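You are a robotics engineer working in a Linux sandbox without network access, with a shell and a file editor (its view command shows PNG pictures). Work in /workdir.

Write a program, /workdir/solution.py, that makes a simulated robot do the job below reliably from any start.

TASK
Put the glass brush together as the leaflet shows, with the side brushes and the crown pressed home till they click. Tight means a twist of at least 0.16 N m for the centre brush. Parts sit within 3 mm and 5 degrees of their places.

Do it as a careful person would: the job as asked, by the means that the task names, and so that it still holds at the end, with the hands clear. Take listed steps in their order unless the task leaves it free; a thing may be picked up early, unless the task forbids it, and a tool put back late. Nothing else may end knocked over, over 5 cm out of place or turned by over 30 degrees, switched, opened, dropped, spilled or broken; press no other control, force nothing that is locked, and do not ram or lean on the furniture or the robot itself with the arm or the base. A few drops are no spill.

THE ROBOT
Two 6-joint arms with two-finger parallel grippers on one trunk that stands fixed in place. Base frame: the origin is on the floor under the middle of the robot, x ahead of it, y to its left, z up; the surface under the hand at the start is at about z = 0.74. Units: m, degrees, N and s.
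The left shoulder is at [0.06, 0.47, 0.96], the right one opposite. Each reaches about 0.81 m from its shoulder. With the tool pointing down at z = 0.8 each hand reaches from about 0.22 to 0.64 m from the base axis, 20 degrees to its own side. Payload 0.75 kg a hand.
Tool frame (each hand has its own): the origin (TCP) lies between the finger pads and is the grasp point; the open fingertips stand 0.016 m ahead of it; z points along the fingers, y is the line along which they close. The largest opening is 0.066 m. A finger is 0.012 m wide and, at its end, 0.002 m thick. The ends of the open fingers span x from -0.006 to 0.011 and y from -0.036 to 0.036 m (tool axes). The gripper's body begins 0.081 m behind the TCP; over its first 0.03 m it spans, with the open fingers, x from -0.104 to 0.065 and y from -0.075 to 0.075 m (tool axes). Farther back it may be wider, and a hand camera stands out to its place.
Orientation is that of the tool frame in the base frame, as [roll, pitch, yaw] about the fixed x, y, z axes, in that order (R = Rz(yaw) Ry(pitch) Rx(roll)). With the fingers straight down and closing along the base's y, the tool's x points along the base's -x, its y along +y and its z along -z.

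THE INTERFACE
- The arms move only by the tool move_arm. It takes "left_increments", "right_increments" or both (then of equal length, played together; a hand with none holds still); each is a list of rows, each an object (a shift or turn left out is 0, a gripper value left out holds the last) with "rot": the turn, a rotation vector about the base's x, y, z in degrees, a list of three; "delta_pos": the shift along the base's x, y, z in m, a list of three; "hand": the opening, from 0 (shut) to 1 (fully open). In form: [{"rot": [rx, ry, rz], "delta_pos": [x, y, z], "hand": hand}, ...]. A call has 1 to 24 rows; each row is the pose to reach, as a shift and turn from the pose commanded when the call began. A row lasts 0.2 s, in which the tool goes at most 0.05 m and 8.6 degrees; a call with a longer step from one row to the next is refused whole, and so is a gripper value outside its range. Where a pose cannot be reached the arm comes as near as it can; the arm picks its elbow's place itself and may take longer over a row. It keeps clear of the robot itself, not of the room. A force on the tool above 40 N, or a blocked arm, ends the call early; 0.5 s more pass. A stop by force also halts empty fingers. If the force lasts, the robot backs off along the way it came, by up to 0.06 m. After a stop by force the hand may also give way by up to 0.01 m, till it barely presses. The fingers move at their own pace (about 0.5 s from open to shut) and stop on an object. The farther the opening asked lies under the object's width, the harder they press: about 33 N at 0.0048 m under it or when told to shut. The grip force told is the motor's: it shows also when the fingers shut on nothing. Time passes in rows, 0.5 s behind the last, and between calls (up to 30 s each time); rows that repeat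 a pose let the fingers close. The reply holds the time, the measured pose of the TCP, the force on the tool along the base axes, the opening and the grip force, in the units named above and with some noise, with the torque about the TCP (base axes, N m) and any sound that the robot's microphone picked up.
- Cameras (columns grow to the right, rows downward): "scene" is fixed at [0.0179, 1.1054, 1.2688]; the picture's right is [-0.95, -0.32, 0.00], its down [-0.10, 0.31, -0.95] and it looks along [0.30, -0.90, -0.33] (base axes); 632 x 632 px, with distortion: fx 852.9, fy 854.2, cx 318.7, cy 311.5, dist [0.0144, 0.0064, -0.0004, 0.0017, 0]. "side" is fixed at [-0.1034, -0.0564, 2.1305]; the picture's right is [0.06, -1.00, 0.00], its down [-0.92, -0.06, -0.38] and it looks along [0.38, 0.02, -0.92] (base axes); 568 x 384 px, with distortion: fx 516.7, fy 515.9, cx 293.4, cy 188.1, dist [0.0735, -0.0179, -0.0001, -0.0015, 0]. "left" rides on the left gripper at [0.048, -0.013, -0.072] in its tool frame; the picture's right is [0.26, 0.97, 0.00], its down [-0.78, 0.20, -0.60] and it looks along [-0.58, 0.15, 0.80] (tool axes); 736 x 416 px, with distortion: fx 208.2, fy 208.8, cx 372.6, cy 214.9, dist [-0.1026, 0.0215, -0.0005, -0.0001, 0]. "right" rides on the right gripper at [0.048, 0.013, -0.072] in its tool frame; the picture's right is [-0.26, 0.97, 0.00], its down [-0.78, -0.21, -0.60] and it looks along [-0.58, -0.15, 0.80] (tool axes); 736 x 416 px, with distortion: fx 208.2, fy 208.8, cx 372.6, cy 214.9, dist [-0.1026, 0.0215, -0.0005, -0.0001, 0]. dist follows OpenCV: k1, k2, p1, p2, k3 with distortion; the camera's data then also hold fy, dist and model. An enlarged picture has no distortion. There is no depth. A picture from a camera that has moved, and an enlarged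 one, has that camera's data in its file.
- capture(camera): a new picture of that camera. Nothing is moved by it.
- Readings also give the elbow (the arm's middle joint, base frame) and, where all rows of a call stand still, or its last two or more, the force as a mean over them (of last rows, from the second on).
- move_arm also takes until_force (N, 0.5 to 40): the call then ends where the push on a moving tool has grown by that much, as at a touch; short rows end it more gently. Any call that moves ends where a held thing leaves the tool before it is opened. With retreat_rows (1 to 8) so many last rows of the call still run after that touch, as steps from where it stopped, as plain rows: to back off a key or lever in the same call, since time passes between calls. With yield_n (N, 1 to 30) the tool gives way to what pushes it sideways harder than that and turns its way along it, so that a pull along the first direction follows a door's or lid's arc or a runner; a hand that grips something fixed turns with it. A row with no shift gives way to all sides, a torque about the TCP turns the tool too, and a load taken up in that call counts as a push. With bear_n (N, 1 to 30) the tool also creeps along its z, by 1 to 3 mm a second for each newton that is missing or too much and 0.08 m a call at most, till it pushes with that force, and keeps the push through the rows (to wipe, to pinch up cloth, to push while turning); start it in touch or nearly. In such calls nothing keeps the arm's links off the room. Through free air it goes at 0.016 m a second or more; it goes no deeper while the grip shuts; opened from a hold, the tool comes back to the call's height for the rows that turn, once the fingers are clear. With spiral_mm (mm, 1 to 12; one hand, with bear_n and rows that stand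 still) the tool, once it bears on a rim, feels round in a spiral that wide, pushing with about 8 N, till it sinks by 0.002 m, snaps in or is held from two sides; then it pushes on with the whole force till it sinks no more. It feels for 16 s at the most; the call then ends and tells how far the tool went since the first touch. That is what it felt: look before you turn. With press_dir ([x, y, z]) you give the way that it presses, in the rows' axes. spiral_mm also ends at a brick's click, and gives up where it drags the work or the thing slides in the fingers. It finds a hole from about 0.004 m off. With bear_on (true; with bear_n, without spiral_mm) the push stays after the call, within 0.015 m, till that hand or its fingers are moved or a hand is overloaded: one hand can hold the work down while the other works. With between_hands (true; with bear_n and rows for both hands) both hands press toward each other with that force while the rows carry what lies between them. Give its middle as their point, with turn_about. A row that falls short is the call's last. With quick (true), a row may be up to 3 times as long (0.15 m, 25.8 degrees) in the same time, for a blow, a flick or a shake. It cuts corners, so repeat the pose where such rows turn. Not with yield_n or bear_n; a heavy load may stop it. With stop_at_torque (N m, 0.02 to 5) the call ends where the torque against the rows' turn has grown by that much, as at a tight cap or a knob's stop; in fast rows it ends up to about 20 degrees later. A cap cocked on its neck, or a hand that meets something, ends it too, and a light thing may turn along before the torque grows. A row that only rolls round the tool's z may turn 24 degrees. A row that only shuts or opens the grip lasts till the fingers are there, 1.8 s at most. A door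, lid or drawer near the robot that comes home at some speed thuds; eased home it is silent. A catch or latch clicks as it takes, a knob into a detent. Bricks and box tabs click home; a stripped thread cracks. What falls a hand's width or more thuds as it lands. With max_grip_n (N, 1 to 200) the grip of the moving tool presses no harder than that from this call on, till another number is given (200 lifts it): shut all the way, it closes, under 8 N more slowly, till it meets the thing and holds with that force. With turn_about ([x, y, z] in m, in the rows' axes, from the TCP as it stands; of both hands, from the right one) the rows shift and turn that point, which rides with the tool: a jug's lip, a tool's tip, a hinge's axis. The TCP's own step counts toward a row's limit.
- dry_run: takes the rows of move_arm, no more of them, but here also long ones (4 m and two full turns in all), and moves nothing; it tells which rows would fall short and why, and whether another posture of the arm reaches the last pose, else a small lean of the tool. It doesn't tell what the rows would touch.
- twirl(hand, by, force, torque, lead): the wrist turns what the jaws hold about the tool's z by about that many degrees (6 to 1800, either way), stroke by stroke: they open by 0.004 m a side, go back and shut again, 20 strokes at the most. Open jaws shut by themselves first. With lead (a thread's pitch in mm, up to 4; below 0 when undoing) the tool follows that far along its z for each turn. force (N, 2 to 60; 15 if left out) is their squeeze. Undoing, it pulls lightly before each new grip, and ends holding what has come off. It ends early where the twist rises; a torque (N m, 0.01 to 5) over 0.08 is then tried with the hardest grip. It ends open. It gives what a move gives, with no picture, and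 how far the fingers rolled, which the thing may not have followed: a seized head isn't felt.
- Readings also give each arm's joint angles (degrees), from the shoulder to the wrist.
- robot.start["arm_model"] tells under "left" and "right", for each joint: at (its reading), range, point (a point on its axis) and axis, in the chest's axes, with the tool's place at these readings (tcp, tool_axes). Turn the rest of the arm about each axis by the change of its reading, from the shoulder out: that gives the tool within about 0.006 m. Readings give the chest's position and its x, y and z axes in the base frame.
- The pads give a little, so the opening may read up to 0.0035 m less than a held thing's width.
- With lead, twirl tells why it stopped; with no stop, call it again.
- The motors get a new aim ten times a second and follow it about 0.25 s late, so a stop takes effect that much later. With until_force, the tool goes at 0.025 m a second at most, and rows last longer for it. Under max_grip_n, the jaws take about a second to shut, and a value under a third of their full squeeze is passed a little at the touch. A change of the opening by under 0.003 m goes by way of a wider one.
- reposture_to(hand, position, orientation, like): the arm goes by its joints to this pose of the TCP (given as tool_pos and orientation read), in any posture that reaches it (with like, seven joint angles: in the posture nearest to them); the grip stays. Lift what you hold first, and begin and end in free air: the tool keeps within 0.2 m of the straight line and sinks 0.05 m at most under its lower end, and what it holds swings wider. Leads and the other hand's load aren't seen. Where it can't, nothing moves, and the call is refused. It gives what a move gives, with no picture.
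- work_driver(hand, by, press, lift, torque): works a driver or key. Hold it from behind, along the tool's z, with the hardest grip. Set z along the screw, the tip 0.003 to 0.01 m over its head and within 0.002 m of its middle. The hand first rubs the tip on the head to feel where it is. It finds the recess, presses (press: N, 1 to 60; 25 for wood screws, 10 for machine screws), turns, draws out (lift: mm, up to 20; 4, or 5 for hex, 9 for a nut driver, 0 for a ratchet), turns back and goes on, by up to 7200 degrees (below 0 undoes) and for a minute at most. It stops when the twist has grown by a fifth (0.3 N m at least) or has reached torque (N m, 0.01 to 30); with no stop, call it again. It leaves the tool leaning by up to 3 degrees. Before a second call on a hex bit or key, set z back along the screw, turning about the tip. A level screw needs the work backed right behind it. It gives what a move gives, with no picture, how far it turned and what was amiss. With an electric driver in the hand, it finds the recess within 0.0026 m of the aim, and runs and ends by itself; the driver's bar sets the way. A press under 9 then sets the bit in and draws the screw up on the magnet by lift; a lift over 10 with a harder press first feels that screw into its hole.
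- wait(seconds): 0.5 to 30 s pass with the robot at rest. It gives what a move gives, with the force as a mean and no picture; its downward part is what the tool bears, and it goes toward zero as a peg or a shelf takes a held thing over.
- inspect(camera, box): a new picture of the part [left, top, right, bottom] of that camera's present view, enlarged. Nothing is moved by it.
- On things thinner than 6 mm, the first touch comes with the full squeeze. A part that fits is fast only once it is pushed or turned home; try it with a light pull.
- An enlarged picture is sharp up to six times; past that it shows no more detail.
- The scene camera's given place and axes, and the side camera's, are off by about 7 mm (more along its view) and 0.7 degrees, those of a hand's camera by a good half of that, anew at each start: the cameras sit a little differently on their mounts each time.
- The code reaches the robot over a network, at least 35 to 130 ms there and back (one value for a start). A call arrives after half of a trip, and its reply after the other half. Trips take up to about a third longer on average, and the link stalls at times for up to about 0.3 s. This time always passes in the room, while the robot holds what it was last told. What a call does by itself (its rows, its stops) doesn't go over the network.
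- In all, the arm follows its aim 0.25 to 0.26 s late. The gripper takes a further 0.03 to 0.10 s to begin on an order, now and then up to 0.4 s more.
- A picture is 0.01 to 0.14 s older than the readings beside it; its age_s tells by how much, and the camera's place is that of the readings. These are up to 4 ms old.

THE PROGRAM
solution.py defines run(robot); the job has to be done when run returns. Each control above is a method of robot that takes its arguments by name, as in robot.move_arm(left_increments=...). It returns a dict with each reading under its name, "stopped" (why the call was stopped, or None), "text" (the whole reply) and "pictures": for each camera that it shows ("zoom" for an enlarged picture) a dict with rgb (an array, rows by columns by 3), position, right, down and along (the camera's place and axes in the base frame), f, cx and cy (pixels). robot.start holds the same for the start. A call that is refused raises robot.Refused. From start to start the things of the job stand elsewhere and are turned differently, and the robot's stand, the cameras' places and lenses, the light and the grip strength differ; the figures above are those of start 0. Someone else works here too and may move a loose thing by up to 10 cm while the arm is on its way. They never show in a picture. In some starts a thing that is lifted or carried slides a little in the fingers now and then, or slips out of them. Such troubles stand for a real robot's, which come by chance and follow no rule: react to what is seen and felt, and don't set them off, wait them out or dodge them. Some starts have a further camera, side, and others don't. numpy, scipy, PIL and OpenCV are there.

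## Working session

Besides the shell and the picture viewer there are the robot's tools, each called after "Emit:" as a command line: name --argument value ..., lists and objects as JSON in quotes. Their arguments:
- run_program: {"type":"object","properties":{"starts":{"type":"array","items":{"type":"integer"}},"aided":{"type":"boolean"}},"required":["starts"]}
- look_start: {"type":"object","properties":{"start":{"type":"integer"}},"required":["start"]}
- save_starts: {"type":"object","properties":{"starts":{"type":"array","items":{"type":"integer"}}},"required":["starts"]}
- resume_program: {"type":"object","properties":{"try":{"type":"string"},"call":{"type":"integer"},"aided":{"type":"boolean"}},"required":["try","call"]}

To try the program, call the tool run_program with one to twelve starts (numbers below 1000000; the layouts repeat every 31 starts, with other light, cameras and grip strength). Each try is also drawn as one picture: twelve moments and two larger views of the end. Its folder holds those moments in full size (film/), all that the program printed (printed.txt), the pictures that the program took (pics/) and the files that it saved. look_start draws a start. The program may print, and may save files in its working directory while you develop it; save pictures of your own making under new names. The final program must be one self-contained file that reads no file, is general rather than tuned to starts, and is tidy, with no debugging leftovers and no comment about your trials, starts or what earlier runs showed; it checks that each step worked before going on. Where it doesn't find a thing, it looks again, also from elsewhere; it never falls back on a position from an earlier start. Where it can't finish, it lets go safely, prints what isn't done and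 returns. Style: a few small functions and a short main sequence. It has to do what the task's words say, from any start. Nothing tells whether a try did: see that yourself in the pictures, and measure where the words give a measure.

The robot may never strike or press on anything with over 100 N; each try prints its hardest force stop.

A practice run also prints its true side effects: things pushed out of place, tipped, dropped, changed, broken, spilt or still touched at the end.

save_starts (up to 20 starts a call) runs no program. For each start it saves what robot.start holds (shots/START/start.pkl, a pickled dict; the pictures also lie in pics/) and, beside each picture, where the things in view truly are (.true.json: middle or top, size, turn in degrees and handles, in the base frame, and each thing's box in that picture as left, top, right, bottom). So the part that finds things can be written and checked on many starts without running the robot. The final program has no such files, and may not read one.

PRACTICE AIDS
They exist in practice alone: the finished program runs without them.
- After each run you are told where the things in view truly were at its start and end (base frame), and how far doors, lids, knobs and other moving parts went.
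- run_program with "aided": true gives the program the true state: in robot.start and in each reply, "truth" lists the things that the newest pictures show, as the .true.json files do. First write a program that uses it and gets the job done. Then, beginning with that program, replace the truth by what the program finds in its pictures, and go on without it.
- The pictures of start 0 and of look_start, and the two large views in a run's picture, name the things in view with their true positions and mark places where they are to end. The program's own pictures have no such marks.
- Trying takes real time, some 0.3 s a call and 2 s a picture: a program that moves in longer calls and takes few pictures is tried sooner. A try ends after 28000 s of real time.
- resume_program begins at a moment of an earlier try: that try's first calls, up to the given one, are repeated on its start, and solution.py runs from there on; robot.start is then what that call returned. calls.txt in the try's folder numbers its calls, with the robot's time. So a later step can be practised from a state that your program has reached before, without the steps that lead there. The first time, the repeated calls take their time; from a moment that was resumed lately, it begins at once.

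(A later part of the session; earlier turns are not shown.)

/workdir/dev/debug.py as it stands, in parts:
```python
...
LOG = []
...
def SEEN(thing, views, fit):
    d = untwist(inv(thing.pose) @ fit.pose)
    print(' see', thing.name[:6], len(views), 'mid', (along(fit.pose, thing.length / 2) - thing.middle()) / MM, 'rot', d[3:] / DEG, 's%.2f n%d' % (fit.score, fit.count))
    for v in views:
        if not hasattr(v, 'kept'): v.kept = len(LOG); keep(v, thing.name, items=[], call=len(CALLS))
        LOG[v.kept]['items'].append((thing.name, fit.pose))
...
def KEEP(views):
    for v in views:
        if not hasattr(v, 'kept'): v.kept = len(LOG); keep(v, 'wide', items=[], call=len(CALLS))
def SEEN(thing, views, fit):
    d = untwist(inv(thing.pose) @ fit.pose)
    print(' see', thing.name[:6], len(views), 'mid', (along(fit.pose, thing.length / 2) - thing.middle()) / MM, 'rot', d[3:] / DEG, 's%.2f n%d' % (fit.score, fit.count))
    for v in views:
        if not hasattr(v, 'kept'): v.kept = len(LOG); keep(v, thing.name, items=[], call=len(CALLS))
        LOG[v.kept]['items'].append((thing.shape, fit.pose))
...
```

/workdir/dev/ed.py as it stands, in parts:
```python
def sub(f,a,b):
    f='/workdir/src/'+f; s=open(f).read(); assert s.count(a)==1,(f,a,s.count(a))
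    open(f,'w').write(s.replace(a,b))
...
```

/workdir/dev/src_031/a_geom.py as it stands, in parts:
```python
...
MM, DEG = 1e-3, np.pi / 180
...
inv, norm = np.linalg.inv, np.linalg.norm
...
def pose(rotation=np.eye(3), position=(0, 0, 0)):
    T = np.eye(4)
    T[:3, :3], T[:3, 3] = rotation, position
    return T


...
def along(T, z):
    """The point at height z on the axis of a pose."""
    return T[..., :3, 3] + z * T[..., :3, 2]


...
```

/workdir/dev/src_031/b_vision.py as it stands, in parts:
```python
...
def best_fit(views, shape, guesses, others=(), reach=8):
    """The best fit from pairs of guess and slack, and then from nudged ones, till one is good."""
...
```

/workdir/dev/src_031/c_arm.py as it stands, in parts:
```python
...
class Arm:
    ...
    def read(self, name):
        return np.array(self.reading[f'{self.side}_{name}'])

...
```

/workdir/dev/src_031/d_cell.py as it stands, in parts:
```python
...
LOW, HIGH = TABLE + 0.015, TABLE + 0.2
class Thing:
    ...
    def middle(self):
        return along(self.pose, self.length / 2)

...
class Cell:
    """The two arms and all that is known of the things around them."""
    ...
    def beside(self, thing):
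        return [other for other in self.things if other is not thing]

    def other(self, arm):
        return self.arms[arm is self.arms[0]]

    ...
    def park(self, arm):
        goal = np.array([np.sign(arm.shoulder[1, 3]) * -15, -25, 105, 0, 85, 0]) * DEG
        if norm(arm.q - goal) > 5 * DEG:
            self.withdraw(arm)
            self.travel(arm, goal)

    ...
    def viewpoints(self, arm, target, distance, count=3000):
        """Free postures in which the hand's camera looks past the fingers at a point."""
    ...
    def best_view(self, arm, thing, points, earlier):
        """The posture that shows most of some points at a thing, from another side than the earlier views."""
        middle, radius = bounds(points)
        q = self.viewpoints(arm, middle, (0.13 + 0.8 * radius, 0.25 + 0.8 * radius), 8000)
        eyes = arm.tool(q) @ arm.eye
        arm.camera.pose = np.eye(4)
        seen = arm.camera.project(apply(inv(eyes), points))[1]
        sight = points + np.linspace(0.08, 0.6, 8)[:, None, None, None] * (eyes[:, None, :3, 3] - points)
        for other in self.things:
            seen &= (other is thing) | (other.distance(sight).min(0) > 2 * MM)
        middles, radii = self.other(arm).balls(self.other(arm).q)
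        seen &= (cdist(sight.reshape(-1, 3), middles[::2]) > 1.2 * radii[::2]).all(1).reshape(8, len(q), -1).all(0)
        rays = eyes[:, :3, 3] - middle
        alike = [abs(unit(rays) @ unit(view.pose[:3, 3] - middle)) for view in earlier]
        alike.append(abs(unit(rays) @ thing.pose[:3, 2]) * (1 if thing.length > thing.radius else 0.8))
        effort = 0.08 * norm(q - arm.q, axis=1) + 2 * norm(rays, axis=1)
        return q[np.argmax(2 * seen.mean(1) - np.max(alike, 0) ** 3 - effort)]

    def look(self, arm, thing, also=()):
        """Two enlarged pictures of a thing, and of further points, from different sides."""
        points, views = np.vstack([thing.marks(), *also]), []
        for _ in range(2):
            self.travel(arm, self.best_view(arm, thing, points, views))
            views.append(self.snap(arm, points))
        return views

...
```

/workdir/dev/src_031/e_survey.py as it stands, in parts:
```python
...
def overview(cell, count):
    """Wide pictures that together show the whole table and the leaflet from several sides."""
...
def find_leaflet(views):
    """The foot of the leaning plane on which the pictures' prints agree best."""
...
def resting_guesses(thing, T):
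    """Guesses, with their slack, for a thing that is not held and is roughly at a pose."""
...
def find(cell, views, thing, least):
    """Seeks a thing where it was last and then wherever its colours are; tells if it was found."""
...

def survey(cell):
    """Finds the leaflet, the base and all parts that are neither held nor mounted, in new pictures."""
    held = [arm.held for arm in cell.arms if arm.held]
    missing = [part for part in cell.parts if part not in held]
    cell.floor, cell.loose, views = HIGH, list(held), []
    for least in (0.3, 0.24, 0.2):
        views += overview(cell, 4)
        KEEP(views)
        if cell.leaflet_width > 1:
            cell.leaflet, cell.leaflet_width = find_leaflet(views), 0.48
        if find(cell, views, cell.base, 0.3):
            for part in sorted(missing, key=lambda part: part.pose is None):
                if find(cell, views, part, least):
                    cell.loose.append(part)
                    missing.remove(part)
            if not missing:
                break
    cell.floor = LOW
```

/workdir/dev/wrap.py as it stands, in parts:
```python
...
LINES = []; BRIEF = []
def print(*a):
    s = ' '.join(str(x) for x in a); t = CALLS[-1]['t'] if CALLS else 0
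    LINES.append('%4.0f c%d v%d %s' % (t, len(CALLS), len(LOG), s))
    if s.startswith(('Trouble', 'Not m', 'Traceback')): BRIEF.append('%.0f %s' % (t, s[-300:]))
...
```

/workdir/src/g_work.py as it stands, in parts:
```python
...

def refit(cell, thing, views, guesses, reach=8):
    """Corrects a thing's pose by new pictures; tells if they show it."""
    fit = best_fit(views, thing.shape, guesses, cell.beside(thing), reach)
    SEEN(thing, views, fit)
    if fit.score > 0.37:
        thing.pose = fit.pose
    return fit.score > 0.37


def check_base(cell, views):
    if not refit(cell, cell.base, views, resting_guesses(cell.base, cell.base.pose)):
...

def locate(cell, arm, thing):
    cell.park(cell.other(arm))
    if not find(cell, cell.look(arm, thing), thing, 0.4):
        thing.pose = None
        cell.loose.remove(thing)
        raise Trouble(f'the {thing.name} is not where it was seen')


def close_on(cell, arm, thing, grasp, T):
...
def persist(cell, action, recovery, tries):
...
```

```bash
cd /workdir && export PYTHONPATH=$PYTHONPATH:dev && python3 - <<'P'
from ed import *
sub('d_cell.py', "q = self.viewpoints(arm, middle, (0.13 + 0.8 * radius, 0.25 + 0.8 * radius), 8000)",
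 "q = self.viewpoints(arm, middle, np.array([0.13, 0.25]) + 0.8 * radius + 0.7 * (self.floor - LOW), 8000)")
s=open('src/e_survey.py').read()
a=s.index('def survey(cell):')
s=s[:a]+'''def confirm(cell, views, part, earlier):
    """Tells if a part is where it was known to be, or else if enlarged pictures show it where it was found."""
    if earlier is not None and norm(earlier[:3, 2:] * (0.08, 1) - part.pose[:3, 2:] * (0.08, 1)) < 12 * MM:
        return True
    arm = cell.arms[int(part.middle()[1] < 0)]
    cell.park(cell.other(arm))
    views += cell.look(arm, part)
    fit = best_fit(views[-2:], part.shape, resting_guesses(part, part.pose), cell.beside(part), 10)
    SEEN(part, views[-2:], fit)
    part.pose = fit.pose
    return fit.score > 0.48


def survey(cell):
    """From a safe height, finds the leaflet, the base and all parts that are neither held nor mounted."""
    known = {part: part.pose for part in cell.parts}
    doubtful = [part for part in cell.parts if all(arm.held is not part for arm in cell.arms)]
    cell.floor, views = HIGH, []
    for least in (0.3, 0.24, 0.2):
        cell.loose = [part for part in cell.parts if part not in doubtful]
        views += overview(cell, 4)
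        KEEP(views)
        if cell.leaflet_width > 1:
            cell.leaflet, cell.leaflet_width = find_leaflet(views), 0.48
        if find(cell, views, cell.base, 0.3):
            for part in sorted(doubtful, key=lambda part: part.pose is None):
                cell.loose += [part] * find(cell, views, part, least)
            for part in sorted(set(doubtful) & set(cell.loose), key=lambda part: part.middle()[1]):
                if confirm(cell, views, part, known.pop(part, None)):
                    doubtful.remove(part)
            if not doubtful:
                break
    cell.floor = LOW
'''
open('src/e_survey.py','w').write(s)
P
cat > dev/only_survey.py <<'P'
def _run(robot):
    cell = Cell(robot)
    persist(cell, calibrate, retire, 3)
    persist(cell, survey, retire, 2)
    tr = {}
    for t in robot.start['truth']: tr[tuple(t['centre'])] = t
    for p in cell.loose:
        print('PART', p.name, p.middle() / MM, 'up %.2f' % p.pose[2, 2])
    BRIEF.append('t %.0f views %d' % (cell.reading['t'], len(LOG)))
    BRIEF.append(' '.join('%s(%.0f %.0f %.0f)' % (p.name[0], *(p.middle() / MM)) for p in cell.loose))
    BRIEF.append(' '.join(l.split()[-2] for l in LINES if ' see ' in l))
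P
dev/build.sh dev/wrap.py dev/only_survey.py
```

```text
(no output)
```

Emit:
run_program --starts '[99,52,6,21,18,19,17,14,9,12,15,11]' --aided true

```text
start 99: the program ran to its end; ended at 540 s after 165 calls; force stops 0; side effects: none; picture: runs/033_start99/film.png
truly, at the start (base frame, m): brush base middle [0.446, -0.001, 0.763], turned -88.0 degrees; guide ring middle [0.517, -0.343, 0.754], turned 75.0 degrees; centre brush middle [0.553, -0.22, 0.827], turned 83.0 degrees; crown brush middle [0.601, -0.139, 0.759], turned -56.0 degrees; side brush middle [0.483, 0.387, 0.819], turned -27.0 degrees; side brush middle [0.559, 0.294, 0.819], turned 86.0 degrees; side brush middle [0.439, 0.239, 0.773], turned 34.0 degrees; side brush middle [0.366, 0.132, 0.819], turned 169.0 degrees; side brush board middle [0.422, 0.24, 0.753], turned -94.0 degrees; centre brush board middle [0.429, -0.27, 0.752], turned -91.0 degrees; glass brush leaflet middle [0.757, -0.084, 0.873], turned -95.0 degrees
truly, at the end (base frame, m): brush base middle [0.446, -0.001, 0.763], turned -88.0 degrees; guide ring middle [0.517, -0.343, 0.754], turned 75.0 degrees; centre brush middle [0.553, -0.22, 0.827], turned 83.0 degrees; crown brush middle [0.601, -0.139, 0.759], turned -56.0 degrees; side brush middle [0.483, 0.387, 0.819], turned -27.0 degrees; side brush middle [0.559, 0.294, 0.819], turned 86.0 degrees; side brush middle [0.439, 0.239, 0.773], turned 34.0 degrees; side brush middle [0.366, 0.132, 0.819], turned 169.0 degrees; side brush board middle [0.422, 0.24, 0.753], turned -94.0 degrees; centre brush board middle [0.429, -0.27, 0.752], turned -91.0 degrees
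mounted 0 cpu 61 | t 540 views 32 c(559 -219 827) c(607 -138 759) r(371 133 819) b(446 240 773) b(567 294 820) g(523 -343 754) r(489 388 820) s0.80 s0.55 s0.53 s0.64 s0.70 s0.60 s0.15 s0.63

start 52: the program ran to its end; ended at 425 s after 131 calls; force stops 0; side effects: none; picture: runs/033_start52/film.png
truly, at the start (base frame, m): brush base middle [0.48, -0.028, 0.763], turned -160.0 degrees; guide ring middle [0.46, -0.394, 0.752], turned 26.0 degrees; centre brush middle [0.454, -0.232, 0.835], turned -57.0 degrees; crown brush middle [0.573, -0.258, 0.759], turned -121.0 degrees; side brush middle [0.437, 0.216, 0.771], turned 155.0 degrees; side brush middle [0.356, 0.167, 0.771], turned -158.0 degrees; side brush middle [0.531, 0.215, 0.819], turned -21.0 degrees; side brush middle [0.383, 0.384, 0.819], turned 148.0 degrees; side brush board middle [0.434, 0.243, 0.753], turned -93.0 degrees; centre brush board middle [0.398, -0.29, 0.752], turned -88.0 degrees
truly, at the end (base frame, m): brush base middle [0.48, -0.028, 0.763], turned -160.0 degrees; guide ring middle [0.46, -0.394, 0.752], turned 26.0 degrees; centre brush middle [0.454, -0.232, 0.835], turned -57.0 degrees; crown brush middle [0.573, -0.258, 0.759], turned -121.0 degrees; side brush middle [0.437, 0.216, 0.771], turned 155.0 degrees; side brush middle [0.356, 0.167, 0.771], turned -158.0 degrees; side brush middle [0.531, 0.215, 0.819], turned -21.0 degrees; side brush middle [0.383, 0.384, 0.819], turned 148.0 degrees; side brush board middle [0.434, 0.243, 0.753], turned -93.0 degrees; centre brush board middle [0.398, -0.29, 0.752], turned -88.0 degrees
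mounted 0 cpu 44 | t 425 views 22 c(455 -229 835) c(573 -253 758) r(435 219 771) r(379 386 819) b(528 219 820) b(354 169 770) g(462 -391 751) s0.75 s0.64 s0.51 s0.69 s0.68 s0.68 s0.64

start 6: the program ran to its end; ended at 413 s after 135 calls; force stops 0; side effects: none; picture: runs/033_start6/film.png
truly, at the start (base frame, m): brush base middle [0.446, -0.001, 0.763], turned -88.0 degrees; guide ring middle [0.518, -0.342, 0.754], turned 75.0 degrees; centre brush middle [0.553, -0.22, 0.827], turned 83.0 degrees; crown brush middle [0.601, -0.138, 0.759], turned -56.0 degrees; side brush middle [0.483, 0.387, 0.819], turned -27.0 degrees; side brush middle [0.559, 0.294, 0.819], turned 86.0 degrees; side brush middle [0.439, 0.239, 0.773], turned 34.0 degrees; side brush middle [0.366, 0.132, 0.819], turned 169.0 degrees; side brush board middle [0.422, 0.24, 0.753], turned -94.0 degrees; centre brush board middle [0.429, -0.269, 0.752], turned -91.0 degrees
truly, at the end (base frame, m): brush base middle [0.446, -0.001, 0.763], turned -88.0 degrees; guide ring middle [0.518, -0.342, 0.754], turned 75.0 degrees; centre brush middle [0.553, -0.22, 0.827], turned 83.0 degrees; crown brush middle [0.601, -0.138, 0.759], turned -56.0 degrees; side brush middle [0.483, 0.387, 0.819], turned -27.0 degrees; side brush middle [0.559, 0.294, 0.819], turned 86.0 degrees; side brush middle [0.439, 0.239, 0.773], turned 34.0 degrees; side brush middle [0.366, 0.132, 0.819], turned 169.0 degrees; side brush board middle [0.422, 0.24, 0.753], turned -94.0 degrees; centre brush board middle [0.429, -0.269, 0.752], turned -91.0 degrees
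mounted 0 cpu 38 | t 413 views 22 c(560 -220 826) c(608 -138 759) r(374 132 819) r(492 388 820) b(566 296 820) b(446 240 773) g(523 -343 753) s0.66 s0.49 s0.58 s0.68 s0.66 s0.59 s0.67

start 21: the program ran to its end; ended at 496 s after 160 calls; force stops 0; side effects: none; picture: runs/033_start21/film.png
truly, at the start (base frame, m): brush base middle [0.48, -0.029, 0.763], turned -160.0 degrees; guide ring middle [0.46, -0.394, 0.752], turned 26.0 degrees; centre brush middle [0.454, -0.232, 0.835], turned -57.0 degrees; crown brush middle [0.572, -0.258, 0.759], turned -121.0 degrees; side brush middle [0.438, 0.216, 0.771], turned 155.0 degrees; side brush middle [0.356, 0.167, 0.771], turned -158.0 degrees; side brush middle [0.532, 0.215, 0.819], turned -21.0 degrees; side brush middle [0.383, 0.384, 0.819], turned 148.0 degrees; centre brush board middle [0.398, -0.29, 0.752], turned -88.0 degrees; side brush board middle [0.434, 0.243, 0.753], turned -93.0 degrees
truly, at the end (base frame, m): brush base middle [0.48, -0.029, 0.763], turned -160.0 degrees; guide ring middle [0.46, -0.394, 0.752], turned 26.0 degrees; centre brush middle [0.454, -0.232, 0.835], turned -57.0 degrees; crown brush middle [0.572, -0.258, 0.759], turned -121.0 degrees; side brush middle [0.438, 0.216, 0.771], turned 155.0 degrees; side brush middle [0.356, 0.167, 0.771], turned -158.0 degrees; side brush middle [0.532, 0.215, 0.819], turned -21.0 degrees; side brush middle [0.383, 0.384, 0.819], turned 148.0 degrees; side brush board middle [0.434, 0.243, 0.753], turned -93.0 degrees; centre brush board middle [0.398, -0.29, 0.752], turned -88.0 degrees
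mounted 0 cpu 54 | t 496 views 32 c(454 -229 835) c(573 -254 759) r(435 219 772) b(529 219 820) b(353 169 772) g(462 -390 752) r(379 386 820) s0.83 s0.76 s0.51 s0.73 s0.70 s0.72 s0.18 s0.73

start 18: the program ran to its end; ended at 429 s after 136 calls; force stops 0; side effects: none; picture: runs/033_start18/film.png
truly, at the start (base frame, m): brush base middle [0.46, -0.013, 0.763], turned -133.0 degrees; guide ring middle [0.516, -0.357, 0.754], turned 94.0 degrees; centre brush middle [0.383, -0.321, 0.835], turned 137.0 degrees; crown brush middle [0.599, -0.225, 0.759], turned 86.0 degrees; side brush middle [0.545, 0.182, 0.819], turned 52.0 degrees; side brush middle [0.474, 0.353, 0.819], turned -101.0 degrees; side brush middle [0.55, 0.346, 0.819], turned 129.0 degrees; side brush middle [0.548, 0.266, 0.819], turned -58.0 degrees; side brush board middle [0.435, 0.24, 0.753], turned -90.0 degrees; centre brush board middle [0.43, -0.295, 0.752], turned -88.0 degrees
truly, at the end (base frame, m): brush base middle [0.46, -0.013, 0.763], turned -133.0 degrees; guide ring middle [0.516, -0.357, 0.754], turned 94.0 degrees; centre brush middle [0.383, -0.321, 0.835], turned 137.0 degrees; crown brush middle [0.599, -0.225, 0.759], turned 86.0 degrees; side brush middle [0.545, 0.182, 0.819], turned 52.0 degrees; side brush middle [0.474, 0.353, 0.819], turned -101.0 degrees; side brush middle [0.55, 0.346, 0.819], turned 129.0 degrees; side brush middle [0.548, 0.266, 0.819], turned -58.0 degrees; side brush board middle [0.435, 0.24, 0.753], turned -90.0 degrees; centre brush board middle [0.43, -0.295, 0.752], turned -88.0 degrees
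mounted 0 cpu 34 | t 429 views 22 c(379 -318 832) c(596 -223 759) r(543 269 819) r(541 185 819) b(469 356 819) b(545 349 819) g(511 -355 753) s0.76 s0.53 s0.70 s0.70 s0.67 s0.67 s0.58

start 19: the program ran to its end; ended at 412 s after 136 calls; force stops 0; side effects: none; picture: runs/033_start19/film.png
truly, at the start (base frame, m): brush base middle [0.362, -0.155, 0.763], turned -106.0 degrees; guide ring middle [0.457, -0.529, 0.752], turned -19.0 degrees; centre brush middle [0.565, -0.267, 0.767], turned -20.0 degrees; crown brush middle [0.316, -0.422, 0.767], turned -81.0 degrees; side brush middle [0.517, -0.106, 0.763], turned 12.0 degrees; side brush middle [0.363, 0.203, 0.819], turned 66.0 degrees; side brush middle [0.393, 0.119, 0.771], turned -38.0 degrees; side brush middle [0.574, 0.028, 0.763], turned -49.0 degrees; side brush board middle [0.402, 0.079, 0.753], turned -91.0 degrees; centre brush board middle [0.368, -0.454, 0.752], turned -81.0 degrees; glass brush leaflet middle [0.701, -0.2, 0.873], turned -100.0 degrees
truly, at the end (base frame, m): brush base middle [0.362, -0.155, 0.763], turned -106.0 degrees; guide ring middle [0.457, -0.529, 0.752], turned -19.0 degrees; centre brush middle [0.565, -0.267, 0.767], turned -20.0 degrees; crown brush middle [0.316, -0.422, 0.767], turned -81.0 degrees; side brush middle [0.517, -0.106, 0.763], turned 12.0 degrees; side brush middle [0.363, 0.203, 0.819], turned 66.0 degrees; side brush middle [0.393, 0.119, 0.771], turned -38.0 degrees; side brush middle [0.574, 0.028, 0.763], turned -49.0 degrees; side brush board middle [0.402, 0.079, 0.753], turned -91.0 degrees; centre brush board middle [0.368, -0.454, 0.752], turned -81.0 degrees
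mounted 0 cpu 36 | t 412 views 22 c(566 -264 766) c(318 -421 767) r(517 -102 762) r(573 32 763) b(391 122 771) b(360 205 820) g(460 -526 753) s0.61 s0.77 s0.55 s0.74 s0.63 s0.62 s0.62

start 17: the program ran to its end; ended at 430 s after 137 calls; force stops 0; side effects: none; picture: runs/033_start17/film.png
truly, at the start (base frame, m): brush base middle [0.496, 0.028, 0.763], turned -6.0 degrees; guide ring middle [0.523, -0.276, 0.753], turned -179.0 degrees; centre brush middle [0.559, -0.158, 0.827], turned 96.0 degrees; crown brush middle [0.444, -0.451, 0.757], turned 5.0 degrees; side brush middle [0.441, 0.367, 0.819], turned 124.0 degrees; side brush middle [0.566, 0.23, 0.819], turned 91.0 degrees; side brush middle [0.458, 0.257, 0.771], turned -126.0 degrees; side brush middle [0.529, 0.346, 0.819], turned 101.0 degrees; side brush board middle [0.435, 0.24, 0.753], turned -90.0 degrees; centre brush board middle [0.419, -0.29, 0.752], turned -84.0 degrees; glass brush leaflet middle [0.755, 0.036, 0.873], turned -74.0 degrees
truly, at the end (base frame, m): brush base middle [0.496, 0.028, 0.763], turned -6.0 degrees; guide ring middle [0.523, -0.276, 0.753], turned -179.0 degrees; centre brush middle [0.559, -0.158, 0.827], turned 96.0 degrees; crown brush middle [0.444, -0.451, 0.757], turned 5.0 degrees; side brush middle [0.441, 0.367, 0.819], turned 124.0 degrees; side brush middle [0.566, 0.23, 0.819], turned 91.0 degrees; side brush middle [0.458, 0.257, 0.771], turned -126.0 degrees; side brush middle [0.529, 0.346, 0.819], turned 101.0 degrees; side brush board middle [0.435, 0.24, 0.753], turned -90.0 degrees; centre brush board middle [0.419, -0.29, 0.752], turned -84.0 degrees
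mounted 0 cpu 33 | t 430 views 22 c(559 -163 827) c(444 -454 756) r(530 342 821) r(442 362 820) b(459 252 771) b(567 225 820) g(523 -281 752) s0.59 s0.78 s0.51 s0.67 s0.74 s0.61 s0.61

start 14: the program ran to its end; ended at 436 s after 137 calls; force stops 0; side effects: none; picture: runs/033_start14/film.png
truly, at the start (base frame, m): brush base middle [0.426, -0.053, 0.763], turned -83.0 degrees; guide ring middle [0.435, -0.452, 0.752], turned 45.0 degrees; centre brush middle [0.395, -0.245, 0.835], turned -173.0 degrees; crown brush middle [0.281, -0.158, 0.759], turned -154.0 degrees; side brush middle [0.415, 0.323, 0.819], turned 72.0 degrees; side brush middle [0.52, 0.151, 0.819], turned -149.0 degrees; side brush middle [0.413, 0.107, 0.771], turned 65.0 degrees; side brush middle [0.499, 0.278, 0.819], turned -93.0 degrees; side brush board middle [0.385, 0.19, 0.753], turned -90.0 degrees; centre brush board middle [0.372, -0.346, 0.752], turned -91.0 degrees
truly, at the end (base frame, m): brush base middle [0.426, -0.053, 0.763], turned -83.0 degrees; guide ring middle [0.435, -0.452, 0.752], turned 45.0 degrees; centre brush middle [0.395, -0.245, 0.835], turned -173.0 degrees; crown brush middle [0.281, -0.158, 0.759], turned -154.0 degrees; side brush middle [0.415, 0.323, 0.819], turned 72.0 degrees; side brush middle [0.52, 0.151, 0.819], turned -149.0 degrees; side brush middle [0.413, 0.107, 0.771], turned 65.0 degrees; side brush middle [0.499, 0.278, 0.819], turned -93.0 degrees; side brush board middle [0.385, 0.19, 0.753], turned -90.0 degrees; centre brush board middle [0.372, -0.346, 0.752], turned -91.0 degrees
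mounted 0 cpu 35 | t 436 views 22 c(395 -253 835) c(283 -164 759) r(508 269 819) r(424 314 820) b(419 100 771) b(526 142 819) g(432 -461 752) s0.84 s0.55 s0.73 s0.72 s0.63 s0.65 s0.69

start 9: the program ran to its end; ended at 400 s after 131 calls; force stops 0; side effects: none; picture: runs/033_start9/film.png
truly, at the start (base frame, m): brush base middle [0.478, 0.01, 0.763], turned -54.0 degrees; guide ring middle [0.432, -0.429, 0.753], turned -25.0 degrees; centre brush middle [0.485, -0.247, 0.835], turned -141.0 degrees; crown brush middle [0.575, -0.221, 0.759], turned -51.0 degrees; side brush middle [0.358, 0.237, 0.771], turned 128.0 degrees; side brush middle [0.578, 0.204, 0.819], turned 94.0 degrees; side brush middle [0.457, 0.38, 0.819], turned 65.0 degrees; side brush middle [0.54, 0.351, 0.819], turned -13.0 degrees; side brush board middle [0.435, 0.24, 0.753], turned -90.0 degrees; centre brush board middle [0.435, -0.29, 0.752], turned -90.0 degrees
truly, at the end (base frame, m): brush base middle [0.478, 0.01, 0.763], turned -54.0 degrees; guide ring middle [0.432, -0.429, 0.753], turned -25.0 degrees; centre brush middle [0.485, -0.247, 0.835], turned -141.0 degrees; crown brush middle [0.575, -0.221, 0.759], turned -51.0 degrees; side brush middle [0.358, 0.237, 0.771], turned 128.0 degrees; side brush middle [0.578, 0.204, 0.819], turned 94.0 degrees; side brush middle [0.457, 0.38, 0.819], turned 65.0 degrees; side brush middle [0.54, 0.351, 0.819], turned -13.0 degrees; side brush board middle [0.435, 0.24, 0.753], turned -90.0 degrees; centre brush board middle [0.435, -0.29, 0.752], turned -90.0 degrees
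mounted 0 cpu 35 | t 400 views 22 c(486 -249 835) c(577 -223 760) r(362 237 771) r(544 349 819) b(461 379 819) b(581 202 819) g(433 -430 753) s0.85 s0.54 s0.69 s0.69 s0.69 s0.71 s0.65

start 12: the program ran to its end; ended at 544 s after 171 calls; force stops 0; side effects: none; picture: runs/033_start12/film.png
truly, at the start (base frame, m): brush base middle [0.405, -0.11, 0.763], turned -90.0 degrees; guide ring middle [0.347, -0.483, 0.754], turned -40.0 degrees; centre brush middle [0.311, -0.273, 0.835], turned 67.0 degrees; crown brush middle [0.479, -0.242, 0.759], turned 157.0 degrees; side brush middle [0.313, 0.154, 0.773], turned 26.0 degrees; side brush middle [0.306, 0.366, 0.763], turned 35.0 degrees; side brush middle [0.375, 0.02, 0.819], turned 149.0 degrees; side brush middle [0.434, 0.27, 0.763], turned -85.0 degrees; side brush board middle [0.386, 0.141, 0.753], turned -90.0 degrees; centre brush board middle [0.313, -0.378, 0.752], turned -87.0 degrees; glass brush leaflet middle [0.693, -0.1, 0.873], turned -101.0 degrees
truly, at the end (base frame, m): brush base middle [0.405, -0.11, 0.763], turned -90.0 degrees; guide ring middle [0.347, -0.483, 0.754], turned -40.0 degrees; centre brush middle [0.311, -0.273, 0.835], turned 67.0 degrees; crown brush middle [0.479, -0.242, 0.759], turned 157.0 degrees; side brush middle [0.313, 0.154, 0.773], turned 26.0 degrees; side brush middle [0.306, 0.366, 0.763], turned 35.0 degrees; side brush middle [0.375, 0.02, 0.819], turned 149.0 degrees; side brush middle [0.434, 0.27, 0.763], turned -85.0 degrees; centre brush board middle [0.313, -0.378, 0.752], turned -87.0 degrees
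mounted 0 cpu 43 | t 544 views 32 c(481 -239 758) r(436 273 763) r(315 157 773) b(378 23 819) b(308 369 763) g(349 -479 754) c(313 -271 834) s0.74 s0.45 s0.57 s0.66 s0.69 s0.69 s0.73 s0.56

start 15: the program ran to its end; ended at 445 s after 141 calls; force stops 0; side effects: none; picture: runs/033_start15/film.png
truly, at the start (base frame, m): brush base middle [0.405, -0.06, 0.763], turned -90.0 degrees; guide ring middle [0.319, -0.445, 0.754], turned -171.0 degrees; centre brush middle [0.538, -0.268, 0.827], turned -86.0 degrees; crown brush middle [0.457, -0.192, 0.759], turned -159.0 degrees; side brush middle [0.448, 0.067, 0.819], turned -73.0 degrees; side brush middle [0.34, 0.317, 0.819], turned 52.0 degrees; side brush middle [0.53, 0.094, 0.819], turned -170.0 degrees; side brush middle [0.469, 0.215, 0.771], turned -175.0 degrees; side brush board middle [0.385, 0.19, 0.753], turned -90.0 degrees; centre brush board middle [0.31, -0.337, 0.752], turned -86.0 degrees; glass brush leaflet middle [0.696, -0.012, 0.873], turned -89.0 degrees
truly, at the end (base frame, m): brush base middle [0.405, -0.06, 0.763], turned -90.0 degrees; guide ring middle [0.319, -0.445, 0.754], turned -171.0 degrees; centre brush middle [0.538, -0.268, 0.827], turned -86.0 degrees; crown brush middle [0.457, -0.192, 0.759], turned -159.0 degrees; side brush middle [0.448, 0.067, 0.819], turned -73.0 degrees; side brush middle [0.34, 0.317, 0.819], turned 52.0 degrees; side brush middle [0.53, 0.094, 0.819], turned -170.0 degrees; side brush middle [0.469, 0.215, 0.771], turned -175.0 degrees; centre brush board middle [0.31, -0.337, 0.752], turned -86.0 degrees; side brush board middle [0.385, 0.19, 0.753], turned -90.0 degrees
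mounted 0 cpu 34 | t 445 views 22 c(540 -273 826) c(460 -197 758) r(454 63 820) r(476 210 771) b(535 89 819) b(347 313 819) g(320 -448 754) s0.78 s0.55 s0.71 s0.58 s0.65 s0.73 s0.64

start 11: the program ran to its end; ended at 408 s after 135 calls; force stops 0; side effects: none; picture: runs/033_start11/film.png
truly, at the start (base frame, m): brush base middle [0.39, -0.009, 0.763], turned 4.0 degrees; guide ring middle [0.535, -0.36, 0.754], turned -152.0 degrees; centre brush middle [0.479, -0.164, 0.835], turned -91.0 degrees; crown brush middle [0.518, 0.029, 0.759], turned 94.0 degrees; side brush middle [0.375, 0.331, 0.771], turned -93.0 degrees; side brush middle [0.573, 0.335, 0.819], turned -114.0 degrees; side brush middle [0.529, 0.208, 0.771], turned -162.0 degrees; side brush middle [0.554, 0.097, 0.819], turned 122.0 degrees; side brush board middle [0.45, 0.245, 0.753], turned -92.0 degrees; centre brush board middle [0.444, -0.29, 0.752], turned -85.0 degrees; glass brush leaflet middle [0.762, 0.008, 0.873], turned -86.0 degrees
truly, at the end (base frame, m): brush base middle [0.39, -0.009, 0.763], turned 4.0 degrees; guide ring middle [0.535, -0.36, 0.754], turned -152.0 degrees; centre brush middle [0.479, -0.164, 0.835], turned -91.0 degrees; crown brush middle [0.518, 0.029, 0.759], turned 94.0 degrees; side brush middle [0.375, 0.331, 0.771], turned -93.0 degrees; side brush middle [0.573, 0.335, 0.819], turned -114.0 degrees; side brush middle [0.529, 0.208, 0.771], turned -162.0 degrees; side brush middle [0.554, 0.097, 0.819], turned 122.0 degrees; side brush board middle [0.45, 0.245, 0.753], turned -92.0 degrees; centre brush board middle [0.444, -0.29, 0.752], turned -85.0 degrees
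mounted 0 cpu 36 | t 408 views 22 c(484 -161 835) c(524 31 759) r(559 99 819) r(380 333 771) b(535 210 771) b(579 337 819) g(540 -357 754) s0.79 s0.59 s0.76 s0.74 s0.66 s0.69 s0.69
```

```bash
cd /workdir && export PYTHONPATH=$PYTHONPATH:dev && python3 - <<'P'
from ed import *
old='''def refit(cell, thing, views, guesses, reach=8):
    """Corrects a thing's pose by new pictures; tells if they show it."""
    fit = best_fit(views, thing.shape, guesses, cell.beside(thing), reach)
    SEEN(thing, views, fit)
    if fit.score > 0.37:
        thing.pose = fit.pose
    return fit.score > 0.37


'''
sub('g_work.py', old, '')
new=old.replace('reach=8):','reach=8, least=0.37):').replace('> 0.37','> least')
sub('e_survey.py','def confirm(', new+'def confirm(')
sub('e_survey.py','''    fit = best_fit(views[-2:], part.shape, resting_guesses(part, part.pose), cell.beside(part), 10)
    SEEN(part, views[-2:], fit)
    part.pose = fit.pose
    return fit.score > 0.48
''','''    return refit(cell, part, views[-2:], resting_guesses(part, part.pose), 10, 0.47)
''')
sub('e_survey.py',"norm(earlier[:3, 2:] * (0.08, 1) - part.pose[:3, 2:] * (0.08, 1)) < 12 * MM","max(norm(along(earlier - part.pose, z)) for z in (0, part.length)) < 12 * MM")
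sub('g_work.py','''def locate(cell, arm, thing):
    cell.park(cell.other(arm))
    if not find(cell, cell.look(arm, thing), thing, 0.4):
        thing.pose = None
        cell.loose.remove(thing)
        raise''','''def locate(cell, arm, thing):
    expected = thing.middle()
    cell.park(cell.other(arm))
    if not find(cell, cell.look(arm, thing), thing, 0.4):
        thing.pose = None
        cell.loose.remove(thing)
    if thing.pose is None or norm(thing.middle() - expected) > 25 * MM:
        raise''')
P
dev/build.sh dev/wrap.py; cp -r src dev/src_034
```

```text
(no output)
```

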